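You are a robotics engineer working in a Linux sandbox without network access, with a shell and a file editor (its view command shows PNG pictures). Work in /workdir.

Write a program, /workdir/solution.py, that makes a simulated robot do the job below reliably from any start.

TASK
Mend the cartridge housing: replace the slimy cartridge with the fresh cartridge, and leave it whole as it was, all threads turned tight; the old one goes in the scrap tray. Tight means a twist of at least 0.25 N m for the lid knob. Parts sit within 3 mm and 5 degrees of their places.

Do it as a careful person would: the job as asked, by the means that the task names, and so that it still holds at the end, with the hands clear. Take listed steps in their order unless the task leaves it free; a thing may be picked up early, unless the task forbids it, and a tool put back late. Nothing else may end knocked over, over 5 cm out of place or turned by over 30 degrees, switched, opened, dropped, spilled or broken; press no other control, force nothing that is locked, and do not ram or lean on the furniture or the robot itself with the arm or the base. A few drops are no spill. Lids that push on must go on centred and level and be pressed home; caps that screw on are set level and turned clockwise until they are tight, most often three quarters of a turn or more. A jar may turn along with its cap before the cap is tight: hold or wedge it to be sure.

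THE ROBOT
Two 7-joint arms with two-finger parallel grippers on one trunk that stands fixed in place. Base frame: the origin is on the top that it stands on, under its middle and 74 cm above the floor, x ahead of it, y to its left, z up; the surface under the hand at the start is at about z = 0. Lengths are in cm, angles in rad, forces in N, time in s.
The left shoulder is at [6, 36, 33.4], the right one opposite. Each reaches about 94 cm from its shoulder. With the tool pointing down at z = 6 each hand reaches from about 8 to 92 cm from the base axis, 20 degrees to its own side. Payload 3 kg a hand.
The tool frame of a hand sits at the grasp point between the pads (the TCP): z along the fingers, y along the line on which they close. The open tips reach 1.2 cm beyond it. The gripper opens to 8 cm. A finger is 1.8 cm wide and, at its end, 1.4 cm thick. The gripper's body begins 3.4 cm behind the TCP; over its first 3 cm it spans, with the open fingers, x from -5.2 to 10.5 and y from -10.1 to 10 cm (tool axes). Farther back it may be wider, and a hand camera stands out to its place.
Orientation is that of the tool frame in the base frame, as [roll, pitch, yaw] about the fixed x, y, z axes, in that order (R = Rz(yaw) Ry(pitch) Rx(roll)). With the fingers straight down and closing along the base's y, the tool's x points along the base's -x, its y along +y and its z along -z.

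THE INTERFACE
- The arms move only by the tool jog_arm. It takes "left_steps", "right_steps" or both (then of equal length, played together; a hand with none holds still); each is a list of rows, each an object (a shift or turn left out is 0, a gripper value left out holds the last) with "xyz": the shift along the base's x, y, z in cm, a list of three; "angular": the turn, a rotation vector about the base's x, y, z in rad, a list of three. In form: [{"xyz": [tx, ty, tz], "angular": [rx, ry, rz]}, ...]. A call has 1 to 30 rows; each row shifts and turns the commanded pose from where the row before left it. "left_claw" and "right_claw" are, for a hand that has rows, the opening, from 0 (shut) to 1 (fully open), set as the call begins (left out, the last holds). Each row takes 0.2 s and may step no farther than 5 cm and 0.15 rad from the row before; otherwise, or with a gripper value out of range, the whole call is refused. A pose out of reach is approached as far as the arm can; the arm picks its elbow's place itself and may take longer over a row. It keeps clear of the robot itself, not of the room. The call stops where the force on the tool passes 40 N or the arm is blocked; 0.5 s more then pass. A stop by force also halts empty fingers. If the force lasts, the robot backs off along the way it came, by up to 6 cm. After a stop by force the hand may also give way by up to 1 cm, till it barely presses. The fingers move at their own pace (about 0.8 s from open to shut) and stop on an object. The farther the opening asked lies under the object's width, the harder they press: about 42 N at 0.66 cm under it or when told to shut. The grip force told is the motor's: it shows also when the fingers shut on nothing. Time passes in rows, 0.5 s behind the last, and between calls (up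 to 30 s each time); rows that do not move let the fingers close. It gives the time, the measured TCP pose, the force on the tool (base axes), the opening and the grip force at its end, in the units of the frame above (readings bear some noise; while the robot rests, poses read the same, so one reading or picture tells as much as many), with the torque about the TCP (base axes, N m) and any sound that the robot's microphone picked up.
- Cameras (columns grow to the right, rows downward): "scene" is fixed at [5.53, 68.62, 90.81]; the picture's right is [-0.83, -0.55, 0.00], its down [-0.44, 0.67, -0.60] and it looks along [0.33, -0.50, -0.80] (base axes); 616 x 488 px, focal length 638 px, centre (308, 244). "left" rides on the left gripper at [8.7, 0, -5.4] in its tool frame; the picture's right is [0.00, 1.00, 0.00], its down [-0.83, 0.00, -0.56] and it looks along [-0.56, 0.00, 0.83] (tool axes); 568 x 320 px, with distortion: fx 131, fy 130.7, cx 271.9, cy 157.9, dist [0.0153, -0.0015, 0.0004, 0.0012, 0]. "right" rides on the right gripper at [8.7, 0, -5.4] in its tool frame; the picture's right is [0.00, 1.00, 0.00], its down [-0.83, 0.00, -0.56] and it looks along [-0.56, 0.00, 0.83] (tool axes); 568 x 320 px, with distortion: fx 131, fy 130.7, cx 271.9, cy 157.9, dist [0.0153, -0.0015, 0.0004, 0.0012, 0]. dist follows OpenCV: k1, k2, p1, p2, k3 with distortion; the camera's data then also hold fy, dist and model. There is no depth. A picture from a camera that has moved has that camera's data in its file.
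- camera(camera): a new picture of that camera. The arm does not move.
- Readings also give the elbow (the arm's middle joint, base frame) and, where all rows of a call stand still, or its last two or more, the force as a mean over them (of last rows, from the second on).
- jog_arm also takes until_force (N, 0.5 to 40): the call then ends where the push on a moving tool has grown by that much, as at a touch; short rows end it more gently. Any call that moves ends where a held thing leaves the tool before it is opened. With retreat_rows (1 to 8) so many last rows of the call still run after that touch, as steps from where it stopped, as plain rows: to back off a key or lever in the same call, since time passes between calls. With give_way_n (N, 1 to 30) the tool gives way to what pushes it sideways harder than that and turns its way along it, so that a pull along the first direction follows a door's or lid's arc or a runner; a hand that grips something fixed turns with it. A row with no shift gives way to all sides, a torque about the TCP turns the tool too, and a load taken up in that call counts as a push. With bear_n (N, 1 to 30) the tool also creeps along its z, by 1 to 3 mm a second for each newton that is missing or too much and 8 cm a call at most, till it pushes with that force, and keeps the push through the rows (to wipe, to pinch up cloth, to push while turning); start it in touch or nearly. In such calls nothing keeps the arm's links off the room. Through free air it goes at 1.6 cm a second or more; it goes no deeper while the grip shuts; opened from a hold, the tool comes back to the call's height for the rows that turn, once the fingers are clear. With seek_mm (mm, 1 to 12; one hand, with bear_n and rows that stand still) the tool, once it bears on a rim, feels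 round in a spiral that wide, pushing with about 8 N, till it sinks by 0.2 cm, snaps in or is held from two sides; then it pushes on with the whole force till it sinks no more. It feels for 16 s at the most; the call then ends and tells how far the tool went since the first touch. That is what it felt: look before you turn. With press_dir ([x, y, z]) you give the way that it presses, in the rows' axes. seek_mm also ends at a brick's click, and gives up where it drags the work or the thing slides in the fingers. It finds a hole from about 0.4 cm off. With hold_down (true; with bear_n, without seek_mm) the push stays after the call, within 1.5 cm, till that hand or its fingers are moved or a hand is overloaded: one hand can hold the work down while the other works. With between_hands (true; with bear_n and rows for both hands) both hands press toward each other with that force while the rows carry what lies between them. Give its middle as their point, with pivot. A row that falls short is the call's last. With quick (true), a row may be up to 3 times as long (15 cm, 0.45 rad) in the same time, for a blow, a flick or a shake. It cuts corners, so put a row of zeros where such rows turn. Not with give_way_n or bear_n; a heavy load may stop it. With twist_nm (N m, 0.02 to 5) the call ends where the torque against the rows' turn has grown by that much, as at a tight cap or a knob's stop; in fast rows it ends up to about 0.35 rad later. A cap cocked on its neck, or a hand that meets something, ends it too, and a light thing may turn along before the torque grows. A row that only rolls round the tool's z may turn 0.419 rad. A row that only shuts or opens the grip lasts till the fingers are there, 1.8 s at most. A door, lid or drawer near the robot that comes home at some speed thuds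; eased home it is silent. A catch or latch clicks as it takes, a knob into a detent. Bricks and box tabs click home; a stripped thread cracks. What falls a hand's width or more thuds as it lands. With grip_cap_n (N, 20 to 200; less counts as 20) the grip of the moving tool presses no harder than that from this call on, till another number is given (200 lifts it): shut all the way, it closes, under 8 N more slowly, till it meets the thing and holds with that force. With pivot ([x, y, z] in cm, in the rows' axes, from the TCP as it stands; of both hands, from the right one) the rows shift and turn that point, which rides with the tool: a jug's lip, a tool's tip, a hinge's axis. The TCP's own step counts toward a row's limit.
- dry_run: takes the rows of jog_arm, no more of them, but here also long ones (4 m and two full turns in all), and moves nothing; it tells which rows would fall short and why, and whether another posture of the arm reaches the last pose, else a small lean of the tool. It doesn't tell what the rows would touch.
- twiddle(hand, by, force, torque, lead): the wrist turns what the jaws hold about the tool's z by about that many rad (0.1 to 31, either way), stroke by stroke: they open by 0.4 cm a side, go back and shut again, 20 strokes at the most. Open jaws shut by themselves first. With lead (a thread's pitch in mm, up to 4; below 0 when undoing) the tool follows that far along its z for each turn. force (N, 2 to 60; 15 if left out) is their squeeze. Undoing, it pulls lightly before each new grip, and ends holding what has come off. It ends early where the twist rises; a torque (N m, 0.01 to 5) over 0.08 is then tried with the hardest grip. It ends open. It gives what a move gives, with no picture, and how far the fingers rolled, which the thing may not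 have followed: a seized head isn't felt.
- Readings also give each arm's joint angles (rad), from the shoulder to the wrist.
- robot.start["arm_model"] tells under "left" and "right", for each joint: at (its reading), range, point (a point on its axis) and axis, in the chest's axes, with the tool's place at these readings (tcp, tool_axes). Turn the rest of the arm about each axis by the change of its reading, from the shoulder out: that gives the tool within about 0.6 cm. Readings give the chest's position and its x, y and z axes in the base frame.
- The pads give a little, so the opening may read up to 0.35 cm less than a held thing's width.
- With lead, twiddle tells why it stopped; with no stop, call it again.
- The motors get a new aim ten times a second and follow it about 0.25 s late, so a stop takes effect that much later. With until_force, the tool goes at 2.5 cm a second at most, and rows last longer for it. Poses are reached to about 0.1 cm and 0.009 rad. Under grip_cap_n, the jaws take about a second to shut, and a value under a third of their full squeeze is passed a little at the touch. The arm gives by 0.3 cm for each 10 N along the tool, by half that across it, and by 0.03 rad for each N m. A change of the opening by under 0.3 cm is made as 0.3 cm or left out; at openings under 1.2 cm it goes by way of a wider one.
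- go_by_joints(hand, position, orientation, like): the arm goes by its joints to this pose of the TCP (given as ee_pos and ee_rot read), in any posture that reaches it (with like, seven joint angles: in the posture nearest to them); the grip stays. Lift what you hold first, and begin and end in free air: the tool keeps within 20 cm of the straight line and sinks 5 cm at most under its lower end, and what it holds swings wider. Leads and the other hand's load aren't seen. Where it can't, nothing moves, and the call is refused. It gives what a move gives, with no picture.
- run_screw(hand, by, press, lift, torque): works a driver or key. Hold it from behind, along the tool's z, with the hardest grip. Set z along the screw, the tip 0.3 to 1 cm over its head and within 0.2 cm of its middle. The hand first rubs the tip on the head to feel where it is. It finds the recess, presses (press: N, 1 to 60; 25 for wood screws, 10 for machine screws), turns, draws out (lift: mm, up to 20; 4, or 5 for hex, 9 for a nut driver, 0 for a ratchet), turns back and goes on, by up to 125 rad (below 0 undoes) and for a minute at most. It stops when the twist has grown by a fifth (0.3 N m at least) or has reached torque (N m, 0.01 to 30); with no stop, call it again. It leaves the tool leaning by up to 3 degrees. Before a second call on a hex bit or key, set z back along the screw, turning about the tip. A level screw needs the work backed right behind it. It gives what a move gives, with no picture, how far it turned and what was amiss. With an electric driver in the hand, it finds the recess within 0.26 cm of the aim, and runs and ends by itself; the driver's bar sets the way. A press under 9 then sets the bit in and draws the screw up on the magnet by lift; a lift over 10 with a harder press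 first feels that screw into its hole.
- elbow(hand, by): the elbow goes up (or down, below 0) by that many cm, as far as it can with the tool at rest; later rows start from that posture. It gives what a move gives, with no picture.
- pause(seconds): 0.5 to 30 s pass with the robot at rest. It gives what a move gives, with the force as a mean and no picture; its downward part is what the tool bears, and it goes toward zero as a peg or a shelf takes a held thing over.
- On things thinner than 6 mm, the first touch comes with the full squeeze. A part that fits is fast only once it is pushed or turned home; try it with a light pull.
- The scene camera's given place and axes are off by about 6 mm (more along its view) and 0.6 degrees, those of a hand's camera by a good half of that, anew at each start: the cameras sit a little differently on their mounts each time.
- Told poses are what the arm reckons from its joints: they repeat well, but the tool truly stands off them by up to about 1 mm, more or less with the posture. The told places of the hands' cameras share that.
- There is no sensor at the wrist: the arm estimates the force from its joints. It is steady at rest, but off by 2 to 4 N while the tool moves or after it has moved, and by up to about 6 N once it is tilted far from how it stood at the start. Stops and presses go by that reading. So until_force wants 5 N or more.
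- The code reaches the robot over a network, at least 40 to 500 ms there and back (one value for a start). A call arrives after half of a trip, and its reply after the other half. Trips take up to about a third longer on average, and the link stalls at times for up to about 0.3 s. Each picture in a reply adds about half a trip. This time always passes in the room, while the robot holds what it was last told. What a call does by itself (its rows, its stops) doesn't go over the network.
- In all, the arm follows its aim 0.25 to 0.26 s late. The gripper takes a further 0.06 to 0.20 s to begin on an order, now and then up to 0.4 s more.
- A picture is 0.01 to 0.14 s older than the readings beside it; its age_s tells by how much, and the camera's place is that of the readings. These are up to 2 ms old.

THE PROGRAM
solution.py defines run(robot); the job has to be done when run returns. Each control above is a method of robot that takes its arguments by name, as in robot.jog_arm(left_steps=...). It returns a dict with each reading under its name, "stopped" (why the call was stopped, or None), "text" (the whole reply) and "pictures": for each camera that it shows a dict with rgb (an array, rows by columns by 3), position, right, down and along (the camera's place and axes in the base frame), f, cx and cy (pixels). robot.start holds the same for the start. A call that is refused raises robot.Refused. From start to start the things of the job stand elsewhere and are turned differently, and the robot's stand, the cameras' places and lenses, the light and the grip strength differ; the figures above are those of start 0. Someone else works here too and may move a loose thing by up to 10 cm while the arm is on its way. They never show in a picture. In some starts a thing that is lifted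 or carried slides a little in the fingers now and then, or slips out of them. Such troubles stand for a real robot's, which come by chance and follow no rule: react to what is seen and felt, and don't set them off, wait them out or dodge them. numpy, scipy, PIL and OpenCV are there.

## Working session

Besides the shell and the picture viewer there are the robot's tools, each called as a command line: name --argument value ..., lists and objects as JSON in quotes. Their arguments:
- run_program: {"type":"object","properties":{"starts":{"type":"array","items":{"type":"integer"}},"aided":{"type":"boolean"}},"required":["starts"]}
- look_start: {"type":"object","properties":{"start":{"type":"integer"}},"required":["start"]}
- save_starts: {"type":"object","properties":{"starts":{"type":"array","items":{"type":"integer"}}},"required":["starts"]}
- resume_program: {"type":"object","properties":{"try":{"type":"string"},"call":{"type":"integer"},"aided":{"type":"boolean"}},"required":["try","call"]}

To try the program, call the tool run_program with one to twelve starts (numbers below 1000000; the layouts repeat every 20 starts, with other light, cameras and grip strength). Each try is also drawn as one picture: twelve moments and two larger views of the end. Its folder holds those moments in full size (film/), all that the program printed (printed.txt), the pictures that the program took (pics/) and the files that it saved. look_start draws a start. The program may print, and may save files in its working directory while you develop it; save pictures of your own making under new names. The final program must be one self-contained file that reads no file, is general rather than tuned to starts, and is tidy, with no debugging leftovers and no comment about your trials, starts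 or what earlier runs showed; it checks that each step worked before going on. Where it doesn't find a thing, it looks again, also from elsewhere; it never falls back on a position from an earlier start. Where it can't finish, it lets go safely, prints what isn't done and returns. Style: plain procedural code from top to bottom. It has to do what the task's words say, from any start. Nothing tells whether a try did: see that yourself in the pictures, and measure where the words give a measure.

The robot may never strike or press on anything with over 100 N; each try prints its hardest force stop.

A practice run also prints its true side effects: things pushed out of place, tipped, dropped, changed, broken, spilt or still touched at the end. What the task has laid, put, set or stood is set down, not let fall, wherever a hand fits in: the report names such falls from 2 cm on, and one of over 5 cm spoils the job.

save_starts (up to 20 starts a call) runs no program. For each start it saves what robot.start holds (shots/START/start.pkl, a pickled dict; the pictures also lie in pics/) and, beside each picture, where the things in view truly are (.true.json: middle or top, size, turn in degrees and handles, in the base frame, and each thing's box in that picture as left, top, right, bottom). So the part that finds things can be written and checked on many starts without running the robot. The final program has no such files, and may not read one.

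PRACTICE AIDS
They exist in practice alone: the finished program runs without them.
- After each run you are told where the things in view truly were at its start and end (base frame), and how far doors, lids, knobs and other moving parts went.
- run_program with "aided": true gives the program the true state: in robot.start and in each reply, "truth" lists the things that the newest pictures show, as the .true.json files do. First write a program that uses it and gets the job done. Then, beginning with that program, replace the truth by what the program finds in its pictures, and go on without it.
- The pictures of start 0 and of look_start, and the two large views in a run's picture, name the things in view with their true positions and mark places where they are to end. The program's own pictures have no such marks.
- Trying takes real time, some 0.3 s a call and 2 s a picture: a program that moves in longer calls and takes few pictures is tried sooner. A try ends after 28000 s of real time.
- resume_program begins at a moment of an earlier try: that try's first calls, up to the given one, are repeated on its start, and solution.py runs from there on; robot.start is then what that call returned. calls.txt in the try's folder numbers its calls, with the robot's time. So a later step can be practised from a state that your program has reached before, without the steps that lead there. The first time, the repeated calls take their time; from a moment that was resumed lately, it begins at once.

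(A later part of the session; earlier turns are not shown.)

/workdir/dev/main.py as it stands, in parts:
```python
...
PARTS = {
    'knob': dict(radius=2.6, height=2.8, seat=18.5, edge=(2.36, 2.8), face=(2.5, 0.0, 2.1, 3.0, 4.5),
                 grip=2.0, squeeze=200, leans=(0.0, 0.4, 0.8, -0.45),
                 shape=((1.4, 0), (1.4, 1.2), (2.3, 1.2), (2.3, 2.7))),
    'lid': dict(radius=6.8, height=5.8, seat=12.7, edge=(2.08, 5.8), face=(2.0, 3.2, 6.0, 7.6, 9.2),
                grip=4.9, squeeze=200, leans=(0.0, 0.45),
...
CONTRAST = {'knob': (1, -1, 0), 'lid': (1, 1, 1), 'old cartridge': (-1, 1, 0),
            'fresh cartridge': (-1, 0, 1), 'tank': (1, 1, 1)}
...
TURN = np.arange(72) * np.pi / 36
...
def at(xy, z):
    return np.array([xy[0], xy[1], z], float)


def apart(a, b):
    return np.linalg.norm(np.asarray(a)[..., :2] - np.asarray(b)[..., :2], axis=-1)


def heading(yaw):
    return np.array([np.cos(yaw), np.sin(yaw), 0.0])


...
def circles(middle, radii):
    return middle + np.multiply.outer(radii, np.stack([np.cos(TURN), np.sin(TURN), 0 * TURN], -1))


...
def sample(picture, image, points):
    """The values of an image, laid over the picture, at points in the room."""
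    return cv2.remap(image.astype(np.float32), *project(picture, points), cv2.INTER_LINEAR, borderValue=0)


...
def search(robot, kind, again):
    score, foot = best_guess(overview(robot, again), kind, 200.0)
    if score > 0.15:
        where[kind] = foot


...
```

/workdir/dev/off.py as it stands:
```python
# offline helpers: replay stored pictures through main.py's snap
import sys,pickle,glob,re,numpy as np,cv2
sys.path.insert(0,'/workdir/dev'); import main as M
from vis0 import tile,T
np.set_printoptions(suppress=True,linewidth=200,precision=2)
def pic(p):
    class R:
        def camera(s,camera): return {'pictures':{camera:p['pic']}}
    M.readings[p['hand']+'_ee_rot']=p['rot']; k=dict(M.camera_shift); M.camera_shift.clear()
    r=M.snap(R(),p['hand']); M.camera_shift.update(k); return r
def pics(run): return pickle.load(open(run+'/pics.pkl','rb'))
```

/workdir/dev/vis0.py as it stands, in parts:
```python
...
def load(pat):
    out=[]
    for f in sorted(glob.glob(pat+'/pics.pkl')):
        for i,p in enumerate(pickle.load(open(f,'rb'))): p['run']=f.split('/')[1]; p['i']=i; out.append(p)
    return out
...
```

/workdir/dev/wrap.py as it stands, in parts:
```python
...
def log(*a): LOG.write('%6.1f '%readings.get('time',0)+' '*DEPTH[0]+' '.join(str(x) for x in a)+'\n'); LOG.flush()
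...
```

View /tmp/a.png

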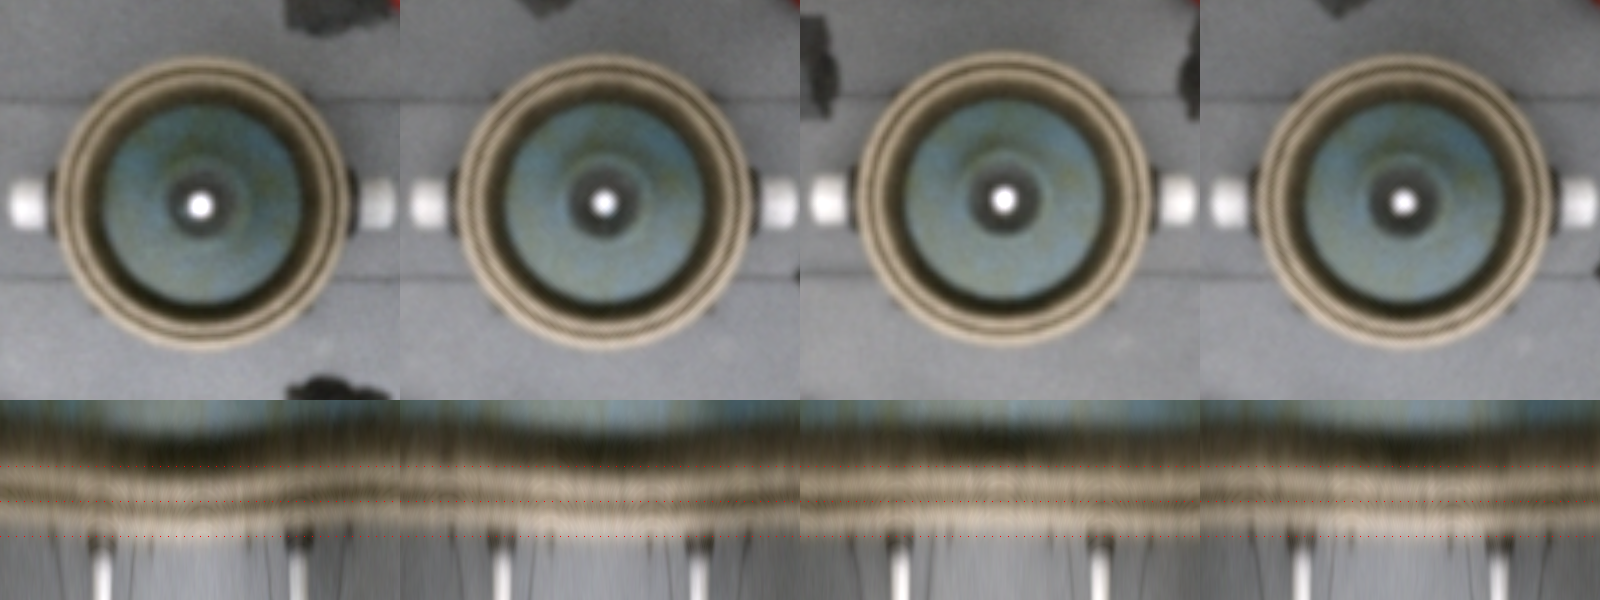

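```bash
cd /workdir; cat > dev/coll.py <<'EOF'
# collect (picture, kind, foot guess) triples of all measure calls
import sys; sys.path.insert(0,'/workdir/dev')
from off import *
def collect(runs,kinds=None):
    out=[]
    for r in runs:
        try: P=pics(r)
        except Exception: continue
        i=None
        for l in open(r+'/log.txt'):
            m=re.search(r' snap (\d+) ',l)
            if m: i=int(m.group(1))
            m=re.search(r'measure pic ([a-z ]+) (\[[^\]]*\]) -> (.*)',l)
            if m and (kinds is None or m.group(1) in kinds) and i<len(P):
                out.append((r,i,m.group(1),np.array(eval(m.group(2))),m.group(3).strip(),P[i]))
    return out
def runs(*n): return sorted(sum([glob.glob('/workdir/runs/%s_*'%x) for x in n],[]))
EOF
cat > /tmp/v2.py <<'EOF'
import sys; sys.path.insert(0,'/workdir/dev')
from coll import *
from main import *
def outl(picture, kind, foot, edge=None, con=None, win=0.7):
    radius, height = edge or PARTS[kind]['edge']
    middle = foot + [0, 0, height]
    radii = radius + np.arange(-win, win+.01, 0.04)
    terms = np.stack([1 + 0 * TURN, np.cos(TURN), np.sin(TURN), np.cos(6 * TURN), np.sin(6 * TURN)], 1)
    image = picture['rgb'] @ np.array(con or CONTRAST[kind], np.float32)
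    for _ in range(5):
        values = cv2.GaussianBlur(sample(picture, image, circles(middle, radii)), (0, 0), 0.7, sigmaY=1.5)
        fall = np.maximum(values[:-1] - values[1:], 0)
        steep = (fall / (fall.max(0) + 1e-9)) ** 4 + 1e-9
        e = (radii[1:] - 0.02) @ steep / steep.sum(0)
        trust = np.ones(len(TURN))
        for _ in range(6):
            fit = np.linalg.lstsq(terms * trust[:, None], e * trust, rcond=None)[0]
            miss = e - terms @ fit
            trust = 1 / np.hypot(1, miss / 0.05)
        middle = middle + [fit[1], fit[2], 0]
    return np.mean(np.abs(miss) < 0.12), np.median(np.abs(miss)), fit[0], middle
if __name__=='__main__':
    C=collect(runs('030','031','032','034','038','039'))
    res={}
    for r,i,kind,foot,txt,p in C:
        if kind=='tray': continue
        q=pic(p)
        if apart(q['position'],foot)>2: continue
        a=outl(q,kind,foot)
        res.setdefault((kind,foot[2]>0),[]).append((a[0],a[1],a[2],r[-12:],i))
    for k,v in res.items():
        A=np.array([x[:3] for x in v]); print(k,len(v),'inl pct',np.percentile(A[:,0],[0,2,10,50]),'r',np.percentile(A[:,2],[0,10,50,90,100]))
        print('    ',[(round(x[0],2),x[3],x[4]) for x in sorted(v)[:8]])
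EOF
python3 /tmp/v2.py
```

```text
('knob', np.True_) 378 inl pct [1. 1. 1. 1.] r [2.26 2.32 2.38 2.44 2.46]
     [(np.float64(1.0), 's/034_start7', 5), (np.float64(1.0), 's/030_start1', 2), (np.float64(1.0), '039_start131', 5), (np.float64(1.0), '039_start131', 31), (np.float64(1.0), '039_start115', 5), (np.float64(1.0), '038_start110', 25), (np.float64(1.0), '039_start120', 5), (np.float64(1.0), '039_start131', 3)]
('knob', np.False_) 149 inl pct [0.5  0.53 0.61 1.  ] r [1.85 2.2  2.34 2.35 2.36]
     [(np.float64(0.5), 's/032_start6', 16), (np.float64(0.51), 's/032_start6', 15), (np.float64(0.51), 's/034_start8', 7), (np.float64(0.53), 's/034_start8', 8), (np.float64(0.54), '039_start131', 7), (np.float64(0.54), 's/030_start0', 62), (np.float64(0.54), 's/030_start0', 63), (np.float64(0.57), 's/032_start6', 17)]
('lid', np.True_) 163 inl pct [0.81 0.94 0.99 1.  ] r [2.05 2.07 2.08 2.09 2.1 ]
     [(np.float64(0.81), 's/032_start4', 26), (np.float64(0.86), 's/032_start4', 27), (np.float64(0.93), '039_start112', 22), (np.float64(0.94), '/032_start18', 30), (np.float64(0.94), '038_start111', 22), (np.float64(0.94), '038_start102', 21), (np.float64(0.96), '039_start112', 21), (np.float64(0.96), '/032_start18', 31)]
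('lid', np.False_) 124 inl pct [0.38 0.85 1.   1.  ] r [2.04 2.06 2.08 2.09 2.19]
     [(np.float64(0.38), '/030_start16', 24), (np.float64(0.42), '/032_start16', 21), (np.float64(0.83), '039_start112', 8), (np.float64(0.88), '039_start112', 20), (np.float64(0.96), '038_start111', 21), (np.float64(0.97), '/032_start19', 8), (np.float64(0.99), 's/032_start6', 23), (np.float64(0.99), '038_start102', 20)]
('tank', np.False_) 310 inl pct [0.64 0.74 0.93 1.  ] r [5.87 5.99 6.03 6.13 6.32]
     [(np.float64(0.64), '039_start118', 16), (np.float64(0.65), '039_start118', 13), (np.float64(0.67), '039_start118', 11), (np.float64(0.68), '039_start118', 17), (np.float64(0.71), '039_start118', 14), (np.float64(0.72), '039_start118', 12), (np.float64(0.74), '039_start118', 9), (np.float64(0.75), '039_start118', 10)]
('old cartridge', np.True_) 61 inl pct [0.83 0.85 0.92 0.99] r [4.74 4.77 4.8  4.82 4.87]
     [(np.float64(0.83), '038_start104', 14), (np.float64(0.85), '039_start113', 13), (np.float64(0.85), '039_start122', 14), (np.float64(0.88), '/034_start11', 14), (np.float64(0.9), '/030_start15', 14), (np.float64(0.9), '/032_start18', 22), (np.float64(0.92), '/030_start11', 14), (np.float64(0.92), 's/030_start2', 17)]
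('old cartridge', np.False_) 174 inl pct [0.18 0.26 0.31 0.43] r [4.48 4.6  4.77 4.86 5.24]
     [(np.float64(0.18), 's/034_start7', 28), (np.float64(0.25), '/034_start17', 33), (np.float64(0.25), 's/034_start4', 16), (np.float64(0.25), 's/034_start5', 25), (np.float64(0.26), '/034_start15', 60), (np.float64(0.26), '/034_start15', 30), (np.float64(0.28), '/034_start15', 23), (np.float64(0.28), 's/034_start5', 56)]
('fresh cartridge', np.False_) 90 inl pct [0.39 0.58 0.61 1.  ] r [4.52 4.52 4.73 4.75 4.85]
     [(np.float64(0.39), 's/034_start8', 66), (np.float64(0.57), 's/030_start2', 50), (np.float64(0.58), 's/030_start2', 57), (np.float64(0.6), 's/030_start2', 61), (np.float64(0.6), 's/030_start2', 55), (np.float64(0.6), 's/030_start2', 49), (np.float64(0.61), 's/030_start2', 73), (np.float64(0.61), 's/030_start2', 68)]
('fresh cartridge', np.True_) 53 inl pct [0.65 0.65 0.77 1.  ] r [4.64 4.67 4.78 4.79 4.8 ]
     [(np.float64(0.65), 's/030_start2', 25), (np.float64(0.65), 's/030_start2', 29), (np.float64(0.65), 's/030_start2', 28), (np.float64(0.68), 's/030_start2', 30), (np.float64(0.68), 's/030_start2', 26), (np.float64(0.76), 's/030_start2', 24), (np.float64(0.78), 's/030_start2', 22), (np.float64(1.0), '039_start117', 21)]
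```

```bash
cd /workdir; cat > /tmp/v3.py <<'EOF'
import sys; sys.path.insert(0,'/workdir/dev'); sys.path.insert(0,'/tmp')
from v2 import *
C=[c for c in collect(runs('030','031','032','034','038','039'),('tank',))]
Q=[(r,i,foot,pic(p),p) for r,i,kind,foot,txt,p in C]
Q=[q for q in Q if apart(q[3]['position'],q[2])<2]
pickle.dump(Q,open('/tmp/Qtank.pkl','wb'))
for edge,con,win in (((6.03,13.5),(1,1,1),.7),((6.0,13.5),(1,1,1),.45),((6.7,13.5),(1,0,-1),.7),((6.7,13.5),(1,0,-1),.5),((6.7,13.5),(2,0,-1),.5),((6.7,13.5),(1.5,0,-1),.7),((5.4,13.5),(-1,-1,-1),.7),((5.4,13.5),(-1,0,0),.6)):
    v=[outl(q,'tank',foot,edge,con,win)[:3]+(r[-12:],i) for r,i,foot,q,p in Q]
    A=np.array([x[:3] for x in v]); print(edge,con,win,len(v),'inl',np.percentile(A[:,0],[0,2,10,50]),'med miss',np.percentile(A[:,1],[50,100]),'r',np.percentile(A[:,2],[0,10,50,90,100]))
    print('    ',[(round(float(x[0]),2),x[3],x[4]) for x in sorted(v)[:5]])
EOF
python3 /tmp/v3.py
```

```text
(6.03, 13.5) (1, 1, 1) 0.7 310 inl [0.64 0.74 0.93 1.  ] med miss [0.01 0.08] r [5.87 5.99 6.03 6.13 6.32]
     [(0.64, '039_start118', 16), (0.65, '039_start118', 13), (0.67, '039_start118', 11), (0.68, '039_start118', 17), (0.71, '039_start118', 14)]
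(6.0, 13.5) (1, 1, 1) 0.45 310 inl [1. 1. 1. 1.] med miss [0.01 0.01] r [5.83 5.95 6.03 6.13 6.3 ]
     [(1.0, 's/032_start6', 26), (1.0, '/034_start17', 11), (1.0, '038_start107', 9), (1.0, 's/030_start5', 16), (1.0, 's/034_start4', 10)]
(6.7, 13.5) (1, 0, -1) 0.7 310 inl [0.79 0.92 0.99 1.  ] med miss [0.01 0.07] r [6.65 6.78 6.85 6.98 7.17]
     [(0.79, '039_start115', 10), (0.82, '039_start115', 11), (0.88, '/032_start10', 10), (0.88, '039_start115', 12), (0.89, '/032_start10', 11)]
(6.7, 13.5) (1, 0, -1) 0.5 310 inl [0.51 0.81 1.   1.  ] med miss [0.01 0.12] r [6.66 6.78 6.85 6.96 7.05]
     [(0.51, 's/030_start0', 11), (0.53, 's/034_start0', 11), (0.54, 's/030_start0', 10), (0.56, 's/034_start0', 10), (0.6, 's/034_start0', 9)]
(6.7, 13.5) (2, 0, -1) 0.5 310 inl [0.61 0.63 0.91 1.  ] med miss [0.01 0.09] r [6.52 6.64 6.76 6.86 6.97]
     [(0.61, 's/030_start0', 9), (0.61, '038_start102', 9), (0.61, '/032_start12', 9), (0.62, '039_start117', 10), (0.62, '038_start105', 9)]
(6.7, 13.5) (1.5, 0, -1) 0.7 310 inl [0.57 0.62 0.71 0.84] med miss [0.04 0.1 ] r [6.43 6.5  6.62 6.76 6.89]
     [(0.57, 's/032_start2', 11), (0.6, '039_start120', 11), (0.6, 's/030_start2', 9), (0.61, '039_start122', 9), (0.61, '038_start109', 9)]
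(5.4, 13.5) (-1, -1, -1) 0.7 310 inl [0.74 0.97 1.   1.  ] med miss [0.01 0.04] r [5.38 5.54 5.65 5.74 5.94]
     [(0.74, '038_start103', 11), (0.94, '/032_start19', 16), (0.96, 's/032_start2', 11), (0.96, '/032_start16', 17), (0.96, 's/032_start4', 21)]
(5.4, 13.5) (-1, 0, 0) 0.6 310 inl [0.94 0.99 1.   1.  ] med miss [0.01 0.03] r [5.37 5.53 5.64 5.73 5.86]
     [(0.94, '/032_start19', 16), (0.96, '039_start120', 9), (0.96, 's/032_start2', 11), (0.97, '038_start108', 20), (0.97, 's/032_start4', 21)]
```

```bash
cd /workdir; cat > /tmp/v4.py <<'EOF'
import sys; sys.path.insert(0,'/workdir/dev'); sys.path.insert(0,'/tmp')
from v2 import *
Q=pickle.load(open('/tmp/Qtank.pkl','rb'))
rng=np.random.default_rng(0)
rows=[]
for r,i,foot,q,p in Q:
    a=outl(q,'tank',foot,(6.03,13.5),(1,1,1),0.45); b=outl(q,'tank',foot,(6.85,13.5),(1,0,-1),0.7)
    worst=0
    for k in range(3):
        f=at(a[3]+0.6*heading(rng.uniform(0,7)),0); c=outl(q,'tank',f,(6.03,13.5),(1,1,1),0.45); worst=max(worst,apart(c[3],a[3]))
    rows.append((r[-12:],i,p['hand'],a[2],b[2]/a[2],apart(a[3],foot),apart(a[3],b[3]),worst,a[0]))
A=np.array([x[3:] for x in rows])
print(np.percentile(A,[0,10,50,90,99,100],axis=0))
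for x in sorted(rows,key=lambda x:x[3])[:8]+sorted(rows,key=lambda x:x[3])[-8:]: print(x[:3],np.array(x[3:]))
print()
for x in sorted(rows,key=lambda x:-x[7])[:8]: print(x[:3],np.array(x[3:]))
EOF
python3 /tmp/v4.py; grep -h "calibrate ->" runs/03[0-9]_*/log.txt | awk '{print $NF}' | tr -d ']' | sort -n | sed -n '1,4p;$p'
```

```text
[[5.83 1.13 0.01 0.   0.   1.  ]
 [5.96 1.13 0.05 0.01 0.   1.  ]
 [6.03 1.14 0.11 0.01 0.77 1.  ]
 [6.13 1.14 0.2  0.02 0.88 1.  ]
 [6.31 1.15 0.26 0.06 1.12 1.  ]
 [6.32 1.15 0.39 0.11 1.29 1.  ]]
('/032_start14', 9, 'left') [5.83 1.15 0.04 0.01 0.42 1.  ]
('/034_start14', 9, 'left') [5.83 1.15 0.03 0.01 0.41 1.  ]
('/032_start14', 10, 'left') [5.83 1.15 0.14 0.01 0.42 1.  ]
('/032_start14', 11, 'left') [5.83 1.15 0.04 0.01 0.42 1.  ]
('/034_start14', 10, 'left') [5.84 1.15 0.19 0.01 0.43 1.  ]
('/034_start14', 11, 'left') [5.84 1.15 0.05 0.01 0.42 1.  ]
('038_start103', 10, 'left') [5.84 1.14 0.08 0.01 0.44 1.  ]
('038_start103', 9, 'left') [5.84 1.14 0.2  0.01 0.43 1.  ]
('038_start105', 11, 'left') [6.24 1.14 0.13 0.02 0.   1.  ]
('038_start105', 10, 'left') [6.24 1.14 0.09 0.02 0.   1.  ]
('s/034_start0', 11, 'left') [6.31 1.14 0.11 0.02 0.4  1.  ]
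('s/030_start0', 11, 'left') [6.31 1.14 0.16 0.01 0.38 1.  ]
('s/030_start0', 9, 'left') [6.31 1.14 0.03 0.02 0.38 1.  ]
('s/034_start0', 10, 'left') [6.31 1.14 0.11 0.03 0.38 1.  ]
('s/034_start0', 9, 'left') [6.31 1.14 0.1  0.02 0.4  1.  ]
('s/030_start0', 10, 'left') [6.32 1.14 0.04 0.02 0.4  1.  ]

('039_start119', 11, 'left') [6.16 1.14 0.04 0.01 1.29 1.  ]
('039_start115', 12, 'left') [6.13 1.14 0.09 0.02 1.25 1.  ]
('039_start115', 10, 'left') [6.13 1.14 0.16 0.08 1.2  1.  ]
('/032_start18', 19, 'left') [6.07 1.14 0.16 0.01 1.12 1.  ]
('/032_start18', 18, 'left') [6.07 1.14 0.08 0.01 1.04 1.  ]
('/032_start18', 20, 'left') [6.07 1.14 0.06 0.   1.02 1.  ]
('039_start119', 19, 'right') [6.01 1.14 0.14 0.01 1.02 1.  ]
('039_start121', 10, 'left') [6.05 1.14 0.2  0.01 0.97 1.  ]
-0.7
-0.68
-0.67
-0.66
0.86
```

```bash
cd /workdir; cat > /tmp/v5.py <<'EOF'
import sys; sys.path.insert(0,'/workdir/dev'); sys.path.insert(0,'/tmp')
from v2 import *
Q=pickle.load(open('/tmp/Qtank.pkl','rb'))
ims=[]
for r,i,foot,p,_ in Q:
    if (r[-12:],i) not in (('039_start115',10),('/032_start10',10),('039_start118',11),('039_start119',11)): continue
    a=outl(p,'tank',foot,(6.03,13.5),(1,1,1),0.45)
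    radii=np.linspace(4,8,200)
    TT=np.arange(400)*np.pi/200
    c=a[3]+np.multiply.outer(radii,np.stack([np.cos(TT),np.sin(TT),0*TT],-1))
    s=M.sample(p,p['rgb'],c)
    u=np.clip(s*130,0,255).astype(np.uint8)[...,::-1].copy()
    d=np.clip((s[...,0]-s[...,2])*400+60,0,255).astype(np.uint8); d=np.dstack([d]*3)
    ims.append(np.vstack([u,d]))
    print(r[-12:],np.round((s[...,0]-s[...,2]).mean(1)[50:170:5],2))
cv2.imwrite('/tmp/a.png',np.hstack(ims))
EOF
python3 /tmp/v5.py
```

```text
/032_start10 [ 0.15  0.16  0.18  0.2   0.22  0.23  0.23  0.22  0.22  0.22  0.23  0.24  0.24  0.22  0.2   0.19  0.17  0.14  0.1   0.06  0.02 -0.   -0.02 -0.03]
039_start115 [ 0.14  0.15  0.16  0.17  0.19  0.21  0.22  0.21  0.2   0.19  0.18  0.2   0.22  0.23  0.22  0.19  0.17  0.15  0.13  0.11  0.07  0.04  0.01 -0.01]
039_start118 [0.17 0.2  0.22 0.24 0.26 0.28 0.28 0.28 0.28 0.28 0.28 0.28 0.27 0.26 0.24 0.22 0.18 0.13 0.09 0.05 0.02 0.01 0.   0.  ]
039_start119 [0.12 0.14 0.16 0.18 0.2  0.22 0.24 0.27 0.28 0.29 0.28 0.27 0.26 0.26 0.26 0.26 0.27 0.26 0.23 0.19 0.14 0.09 0.05 0.02]
```

View /tmp/a.png

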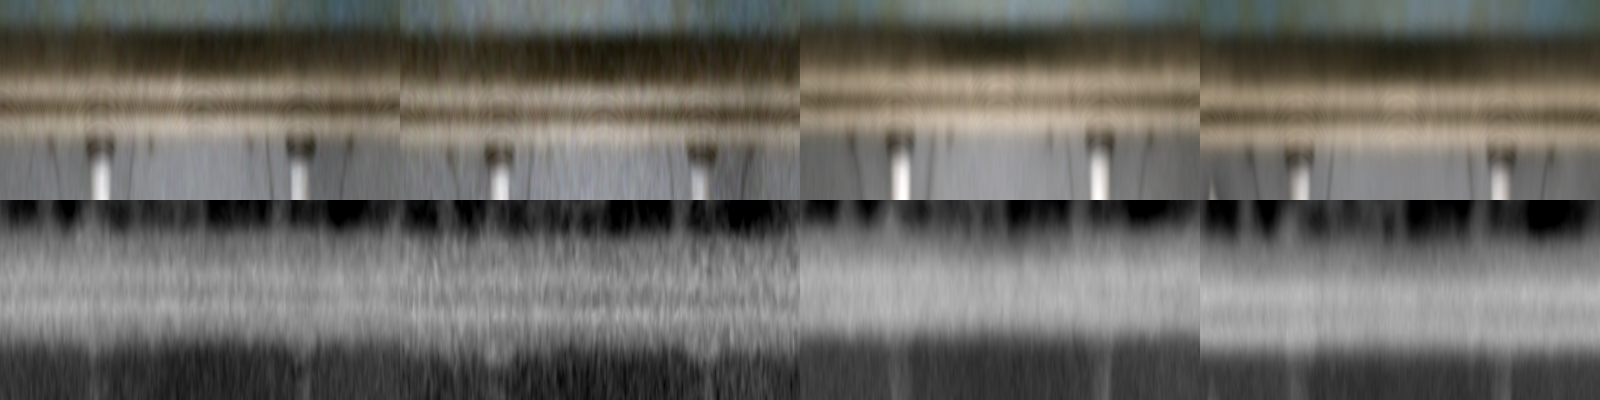

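```bash
cd /workdir; cat > /tmp/v6.py <<'EOF'
import sys; sys.path.insert(0,'/workdir/dev'); sys.path.insert(0,'/tmp')
from v2 import *
Q=pickle.load(open('/tmp/Qtank.pkl','rb'))
rng=np.random.default_rng(0)
ref=[outl(q,'tank',foot,(6.03,13.5),(1,1,1),0.45) for r,i,foot,q,p in Q]
for s in (0.01,0.7,1.0,1.4):
    rows=[]
    for (r,i,foot,q,p),a in zip(Q,ref):
        q2=dict(q); q2['rgb']=cv2.GaussianBlur(q['rgb'],(0,0),s)
        b=outl(q2,'tank',foot,(6.85,13.5),(1,0,-1),0.7)
        c=outl(q2,'tank',at(a[3]+0.7*heading(rng.uniform(0,7)),0),(6.85,13.5),(1,0,-1),0.7)
        rows.append((b[0],b[1],b[2]/a[2]*6.03,apart(a[3],b[3]),apart(b[3],c[3])))
    print(s); print(np.percentile(rows,[0,2,50,98,100],axis=0).T.round(3))
EOF
python3 /tmp/v6.py
cat > /tmp/v7.py <<'EOF'
import sys; sys.path.insert(0,'/workdir/dev'); sys.path.insert(0,'/tmp')
from v2 import *
C=collect(runs('030','031','032','034','038','039'),('lid','old cartridge','fresh cartridge','knob'))
res={}
for r,i,kind,foot,txt,p in C:
    q=pic(p)
    if apart(q['position'],foot)>2: continue
    out=[]
    for s in (0.01,0.6,1.0):
        q2=dict(q); q2['rgb']=cv2.GaussianBlur(q['rgb'],(0,0),s)
        a=outl(q2,kind,foot); out.append(a)
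    up=[t for t in p['truth'] or [] if 'centre' in t and t['name'].endswith(kind.replace('old','slimy'))]
    tilt=up[0].get('tilt') if up else (0 if txt!='None' else 90)
    res.setdefault((kind,bool(foot[2]>0),tilt<6),[]).append([o[0] for o in out]+[o[2]-out[0][2] for o in out[1:]]+[apart(o[3],out[0][3]) for o in out[1:]])
for k,v in sorted(res.items()):
    print(k,len(v)); print(np.percentile(v,[0,5,50,95,100],axis=0).round(2))
EOF
python3 /tmp/v7.py
```

```text
0.01
[[0.79 0.91 1.   1.   1.  ]
 [0.01 0.01 0.01 0.03 0.07]
 [6.79 6.8  6.87 6.91 6.92]
 [0.   0.   0.01 0.04 0.1 ]
 [0.   0.   0.   0.   0.62]]
0.7
[[0.83 0.92 1.   1.   1.  ]
 [0.   0.01 0.01 0.03 0.04]
 [6.82 6.83 6.87 6.9  6.91]
 [0.   0.   0.01 0.03 0.05]
 [0.   0.   0.   0.   0.  ]]
1.0
[[0.83 0.92 1.   1.   1.  ]
 [0.   0.01 0.01 0.03 0.04]
 [6.83 6.85 6.87 6.89 6.9 ]
 [0.   0.   0.01 0.03 0.04]
 [0.   0.   0.   0.   0.  ]]
1.4
[[0.86 0.94 1.   1.   1.  ]
 [0.01 0.01 0.01 0.03 0.03]
 [6.83 6.85 6.88 6.89 6.9 ]
 [0.   0.   0.01 0.03 0.04]
 [0.   0.   0.   0.   0.  ]]
('fresh cartridge', False, False) 1
[[ 0.39  0.42  0.33 -0.04  0.01  0.04  0.13]
 [ 0.39  0.42  0.33 -0.04  0.01  0.04  0.13]
 [ 0.39  0.42  0.33 -0.04  0.01  0.04  0.13]
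 [ 0.39  0.42  0.33 -0.04  0.01  0.04  0.13]
 [ 0.39  0.42  0.33 -0.04  0.01  0.04  0.13]]
('fresh cartridge', False, True) 89
[[ 0.57  0.57  0.6  -0.   -0.    0.    0.  ]
 [ 0.6   0.61  0.61 -0.   -0.    0.    0.  ]
 [ 1.    1.    1.   -0.   -0.    0.    0.  ]
 [ 1.    1.    1.    0.    0.    0.    0.  ]
 [ 1.    1.    1.    0.    0.    0.    0.01]]
('fresh cartridge', True, True) 53
[[ 0.65  0.65  0.65 -0.   -0.01  0.    0.  ]
 [ 0.67  0.67  0.67 -0.   -0.    0.    0.  ]
 [ 1.    1.    1.    0.    0.    0.    0.  ]
 [ 1.    1.    1.    0.    0.01  0.    0.01]
 [ 1.    1.    1.    0.    0.01  0.    0.01]]
('knob', False, False) 30
[[ 0.5   0.51  0.56 -0.42 -0.44  0.    0.  ]
 [ 0.51  0.52  0.57 -0.21 -0.42  0.    0.  ]
 [ 0.61  0.62  0.67 -0.   -0.01  0.    0.  ]
 [ 1.    1.    1.    0.    0.    0.29  0.56]
 [ 1.    1.    1.    0.    0.01  0.56  0.59]]
('knob', False, True) 119
[[ 0.67  0.67  0.67 -0.   -0.    0.    0.  ]
 [ 1.    1.    1.   -0.   -0.    0.    0.  ]
 [ 1.    1.    1.   -0.   -0.    0.    0.  ]
 [ 1.    1.    1.    0.    0.    0.    0.  ]
 [ 1.    1.    1.    0.01  0.03  0.01  0.02]]
('knob', True, True) 378
[[ 1.  1.  1. -0. -0.  0.  0.]
 [ 1.  1.  1. -0. -0.  0.  0.]
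 [ 1.  1.  1. -0. -0.  0.  0.]
 [ 1.  1.  1.  0.  0.  0.  0.]
 [ 1.  1.  1.  0.  0.  0.  0.]]
('lid', False, True) 124
[[ 0.38  0.29  0.29 -0.01 -0.06  0.    0.  ]
 [ 0.99  0.97  0.93 -0.01 -0.02  0.    0.  ]
 [ 1.    1.    1.   -0.   -0.01  0.    0.01]
 [ 1.    1.    1.   -0.   -0.    0.01  0.02]
 [ 1.    1.    1.    0.07  0.03  0.19  0.38]]
('lid', True, True) 163
[[ 0.81  0.74  0.61 -0.01 -0.03  0.    0.  ]
 [ 0.96  0.96  0.96 -0.01 -0.02  0.    0.  ]
 [ 1.    1.    1.   -0.   -0.01  0.    0.  ]
 [ 1.    1.    1.   -0.   -0.    0.01  0.01]
 [ 1.    1.    1.    0.01  0.06  0.02  0.13]]
('old cartridge', False, False) 121
[[ 0.18  0.21  0.19 -0.18 -0.18  0.    0.01]
 [ 0.28  0.25  0.26 -0.11 -0.12  0.01  0.02]
 [ 0.39  0.38  0.39 -0.   -0.02  0.13  0.22]
 [ 1.    1.    1.    0.08  0.08  0.65  0.87]
 [ 1.    1.    1.    0.17  0.12  1.29  1.57]]
('old cartridge', False, True) 53
[[ 0.35  0.39  0.29 -0.08 -0.05  0.    0.  ]
 [ 0.94  0.94  0.94 -0.01 -0.01  0.    0.  ]
 [ 1.    1.    1.   -0.   -0.01  0.    0.  ]
 [ 1.    1.    1.    0.    0.    0.01  0.01]
 [ 1.    1.    1.    0.    0.07  0.12  0.46]]
('old cartridge', True, True) 61
[[ 0.83  0.88  0.89 -0.01 -0.01  0.    0.  ]
 [ 0.88  0.9   0.92 -0.    0.    0.    0.  ]
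 [ 0.99  0.99  1.    0.    0.01  0.01  0.01]
 [ 1.    1.    1.    0.01  0.02  0.01  0.03]
 [ 1.    1.    1.    0.01  0.03  0.01  0.03]]
```

```bash
cd /workdir; cat > /tmp/v8.py <<'EOF'
import sys; sys.path.insert(0,'/workdir/dev'); sys.path.insert(0,'/tmp')
from v2 import *
C=collect(runs('030','032','038','039'),('lid',))
ims=[]
for r,i,kind,foot,txt,p in C:
    if (r.split('/')[-1],i) not in (('032_start4',26),('030_start16',24),('032_start16',21),('039_start112',8),('039_start112',22),('038_start111',22),('038_start100',8),('039_start118',8)): continue
    q=pic(p); a=outl(q,kind,foot)
    g=np.stack(np.meshgrid(np.linspace(9,-9,300),np.linspace(9,-9,300),indexing='ij'),-1)+foot[:2]
    o=np.clip(M.sample(q,q['rgb'],np.dstack([g,np.full(g.shape[:2],foot[2]+5.8)]))*200,0,255).astype(np.uint8)[...,::-1].copy()
    radii=np.linspace(0.5,3.5,150); TT=np.arange(300)*np.pi/150
    c=a[3]+np.multiply.outer(radii,np.stack([np.cos(TT),np.sin(TT),0*TT],-1))
    u=np.clip(M.sample(q,q['rgb'],c)*330,0,255).astype(np.uint8)[...,::-1].copy()
    cv2.putText(o,'%s %d %.2f'%(r[-8:],i,a[0]),(4,14),0,0.5,(0,255,255),1)
    print(r,i,foot,q['position'],a,txt)
    ims.append(np.vstack([o,u]))
cv2.imwrite('/tmp/a.png',np.vstack([np.hstack(ims[:4]),np.hstack(ims[4:8])]))
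EOF
python3 /tmp/v8.py
```

```text
/workdir/runs/030_start16 24 [ 45.5 -18.    0. ] [ 45.13 -19.65  22.42] (np.float64(0.375), np.float64(0.20492312640814925), np.float64(2.189821702346822), array([ 45.42, -18.24,   5.8 ])) None
/workdir/runs/032_start16 21 [ 44.75 -28.     0.  ] [ 43.21 -28.35  22.38] (np.float64(0.4166666666666667), np.float64(0.18614836717757488), np.float64(2.1253504703703445), array([ 44.24, -28.46,   5.8 ])) None
/workdir/runs/032_start4 26 [30.    4.75 12.7 ] [29.86  4.92 35.94] (np.float64(0.8055555555555556), np.float64(0.03467847069199026), np.float64(2.0504414707795893), array([29.91,  4.83, 18.5 ])) ([29.91, 4.83, 12.45],0.22)
/workdir/runs/038_start100 8 [53.25 -4.    0.  ] [53.23 -4.78 22.63] (np.float64(1.0), np.float64(0.015617848667367928), np.float64(2.0699433628596777), array([53.12, -4.53,  5.8 ])) ([53.12, -4.53, -0.08],0.17)
/workdir/runs/038_start111 22 [25.25 -0.25 12.7 ] [24.8   0.16 36.1 ] (np.float64(0.9444444444444444), np.float64(0.0202430434985712), np.float64(2.070636497385994), array([24.85, -0.02, 18.5 ])) ([24.85, -0.02, 12.62],0.14)
/workdir/runs/039_start112 8 [ 56.25 -17.25   0.  ] [ 56.   -16.89  33.13] (np.float64(0.8333333333333334), np.float64(0.03076321316654229), np.float64(2.0926957005809004), array([ 55.85, -17.29,   5.8 ])) ([55.86, -17.29, 0.17],0.04)
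/workdir/runs/039_start112 22 [30.25 -5.25 12.7 ] [30.2  -4.79 36.38] (np.float64(0.9305555555555556), np.float64(0.027851302248950383), np.float64(2.0504310671779944), array([29.96, -5.09, 18.5 ])) ([29.96, -5.09, 12.44],0.06)
/workdir/runs/039_start118 8 [ 54.   -12.25   0.  ] [ 53.92 -12.34  23.19] (np.float64(1.0), np.float64(0.009257293802262145), np.float64(2.086730027843517), array([ 53.57, -12.02,   5.8 ])) ([53.57, -12.02, 0.06],0.24)
```

View /tmp/a.png

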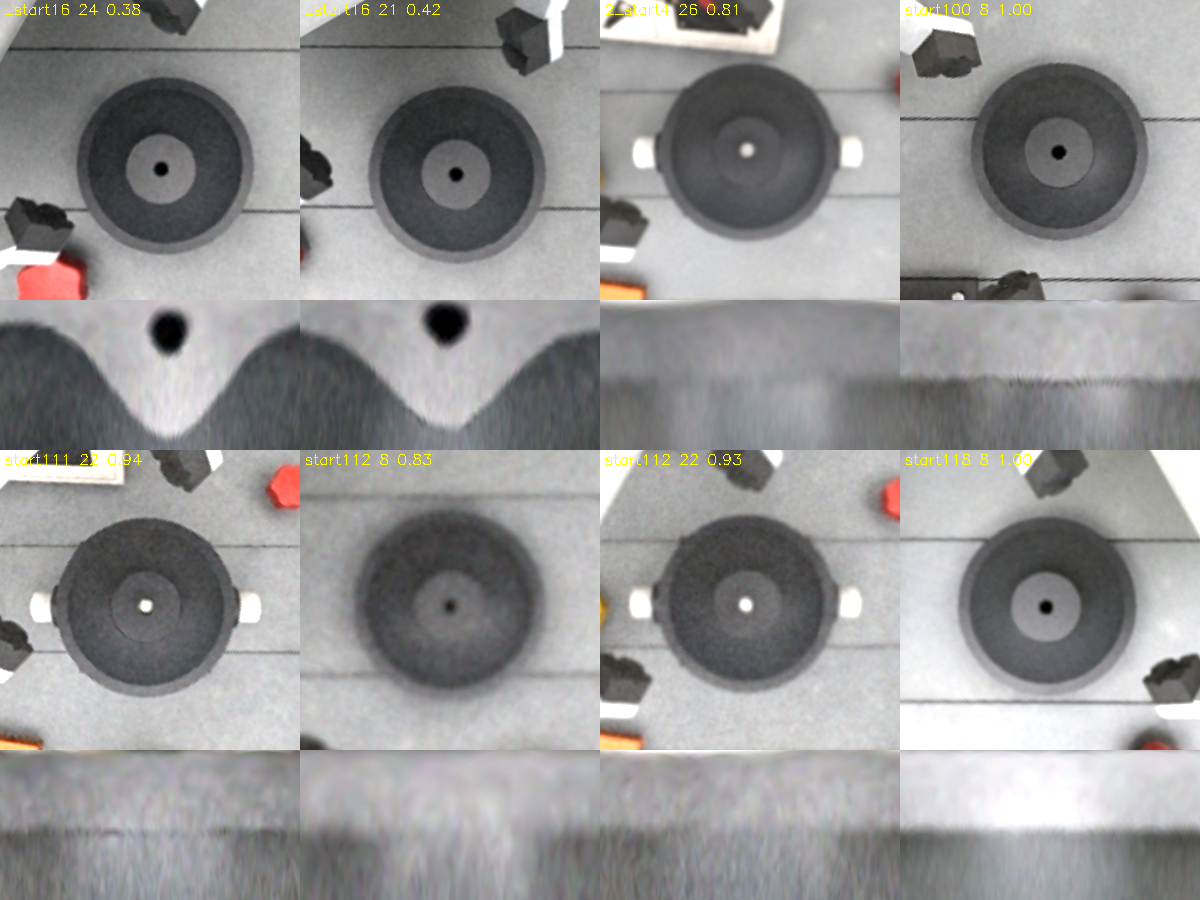

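```bash
cd /workdir; cat > /tmp/v9.py <<'EOF'
import sys; sys.path.insert(0,'/workdir/dev'); sys.path.insert(0,'/tmp')
from v2 import *
C=collect(runs('030','031','032','034','038','039'),('lid',))
Q=[(r,i,foot,pic(p),p) for r,i,kind,foot,txt,p in C]
Q=[q for q in Q if apart(q[3]['position'],q[2])<2]
pickle.dump(Q,open('/tmp/Qlid.pkl','wb'))
def fin(q,a,edge):
    return q['position']+(a[3]-q['position'])*edge[0]/a[2]-[0,0,edge[1]]
for edge in ((6.8,2.0),(6.8,1.35)):
  res={}
  for r,i,foot,q,p in Q:
    q2=dict(q); q2['rgb']=cv2.GaussianBlur(q['rgb'],(0,0),0.7)
    b=outl(q2,'lid',foot,edge,(-1,-1,-1))
    a=outl(q,'lid',at(b[3],foot[2]))
    fa,fb=fin(q,a,(2.08,5.8)),fin(q,b,edge)
    res.setdefault((bool(foot[2]>0),bool(q['position'][2]-foot[2]>28)),[]).append((a[0],b[0],b[2],apart(fa,fb),fa[2]-foot[2],fb[2]-foot[2],r[-12:],i))
  for k,v in res.items():
    print(edge,k,len(v)); print(np.percentile([x[:6] for x in v],[0,5,50,95,100],axis=0).round(2))
    print([(x[-2:],round(float(x[3]),2)) for x in sorted(v,key=lambda x:-x[3])[:4]],[(x[-2:],round(float(x[1]),2)) for x in sorted(v,key=lambda x:x[1])[:4]])
EOF
python3 /tmp/v9.py
```

```text
(6.8, 2.0) (True, False) 163
[[ 0.81  0.76  6.5   0.01 -0.26 -1.  ]
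 [ 0.96  0.81  6.51  0.01 -0.17 -0.95]
 [ 1.    0.83  6.55  0.04  0.02 -0.82]
 [ 1.    0.86  6.59  0.08  0.11 -0.69]
 [ 1.    0.86  6.6   0.08  0.16 -0.66]]
[(('/032_start16', 30), 0.08), (('s/032_start8', 21), 0.08), (('039_start120', 25), 0.08), (('/030_start16', 7), 0.08)] [(('s/034_start4', 7), 0.76), (('s/032_start4', 7), 0.78), (('/032_start19', 7), 0.79), (('/032_start19', 21), 0.79)]
(6.8, 2.0) (False, False) 117
[[ 0.96  0.39  6.44  0.   -0.36 -1.16]
 [ 1.    0.68  6.5   0.01 -0.19 -0.92]
 [ 1.    0.99  6.56  0.04 -0.01 -0.77]
 [ 1.    1.    6.6   0.41  0.08 -0.65]
 [ 1.    1.    6.6   0.88  0.1  -0.63]]
[(('039_start122', 24), 0.88), (('s/032_start2', 9), 0.87), (('038_start109', 8), 0.77), (('039_start117', 23), 0.7)] [(('s/034_start5', 8), 0.39), (('s/030_start1', 20), 0.47), (('039_start117', 23), 0.53), (('039_start115', 21), 0.61)]
(6.8, 2.0) (False, True) 7
[[ 0.83  0.57  6.43  0.02 -0.3  -1.75]
 [ 0.85  0.68  6.48  0.02 -0.19 -1.52]
 [ 1.    0.97  6.63  0.05  0.11 -0.8 ]
 [ 1.    1.    6.64  0.48  0.18 -0.74]
 [ 1.    1.    6.64  0.65  0.18 -0.73]]
[(('s/032_start9', 8), 0.65), (('/030_start15', 8), 0.07), (('/034_start15', 9), 0.07), (('039_start112', 20), 0.05)] [(('s/032_start9', 8), 0.57), (('/032_start12', 8), 0.94), (('039_start112', 20), 0.96), (('/032_start12', 20), 0.97)]
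(6.8, 1.35) (True, False) 163
[[ 0.81  0.79  6.69  0.01 -0.26 -0.35]
 [ 0.96  0.81  6.71  0.01 -0.17 -0.3 ]
 [ 1.    0.83  6.75  0.04  0.02 -0.17]
 [ 1.    0.86  6.79  0.08  0.11 -0.05]
 [ 1.    0.86  6.8   0.08  0.16 -0.01]]
[(('/032_start16', 30), 0.08), (('039_start120', 25), 0.08), (('s/032_start8', 21), 0.08), (('/030_start16', 7), 0.08)] [(('/032_start19', 21), 0.79), (('/032_start18', 31), 0.81), (('/032_start19', 7), 0.81), (('s/032_start4', 7), 0.81)]
(6.8, 1.35) (False, False) 117
[[ 0.96  0.44  6.37  0.01 -0.36 -1.41]
 [ 1.    0.51  6.49  0.01 -0.19 -1.02]
 [ 1.    0.99  6.76  0.05 -0.01 -0.14]
 [ 1.    1.    6.8   0.51  0.08 -0.01]
 [ 1.    1.    6.8   0.57  0.1   0.01]]
[(('039_start115', 21), 0.57), (('s/032_start5', 20), 0.57), (('s/032_start5', 8), 0.56), (('039_start122', 24), 0.56)] [(('s/030_start5', 8), 0.44), (('s/032_start5', 8), 0.44), (('s/032_start5', 20), 0.44), (('s/034_start5', 8), 0.46)]
(6.8, 1.35) (False, True) 7
[[ 0.83  0.54  6.43  0.02 -0.29 -1.77]
 [ 0.85  0.54  6.45  0.03 -0.19 -1.71]
 [ 1.    0.58  6.63  0.19  0.11 -0.81]
 [ 1.    0.97  6.74  0.62  0.18 -0.27]
 [ 1.    0.97  6.76  0.69  0.18 -0.21]]
[(('s/032_start9', 8), 0.69), (('/034_start15', 9), 0.46), (('/030_start15', 8), 0.38), (('/032_start12', 8), 0.19)] [(('/030_start15', 8), 0.54), (('s/032_start9', 8), 0.54), (('/032_start12', 8), 0.57), (('/034_start15', 9), 0.58)]
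```

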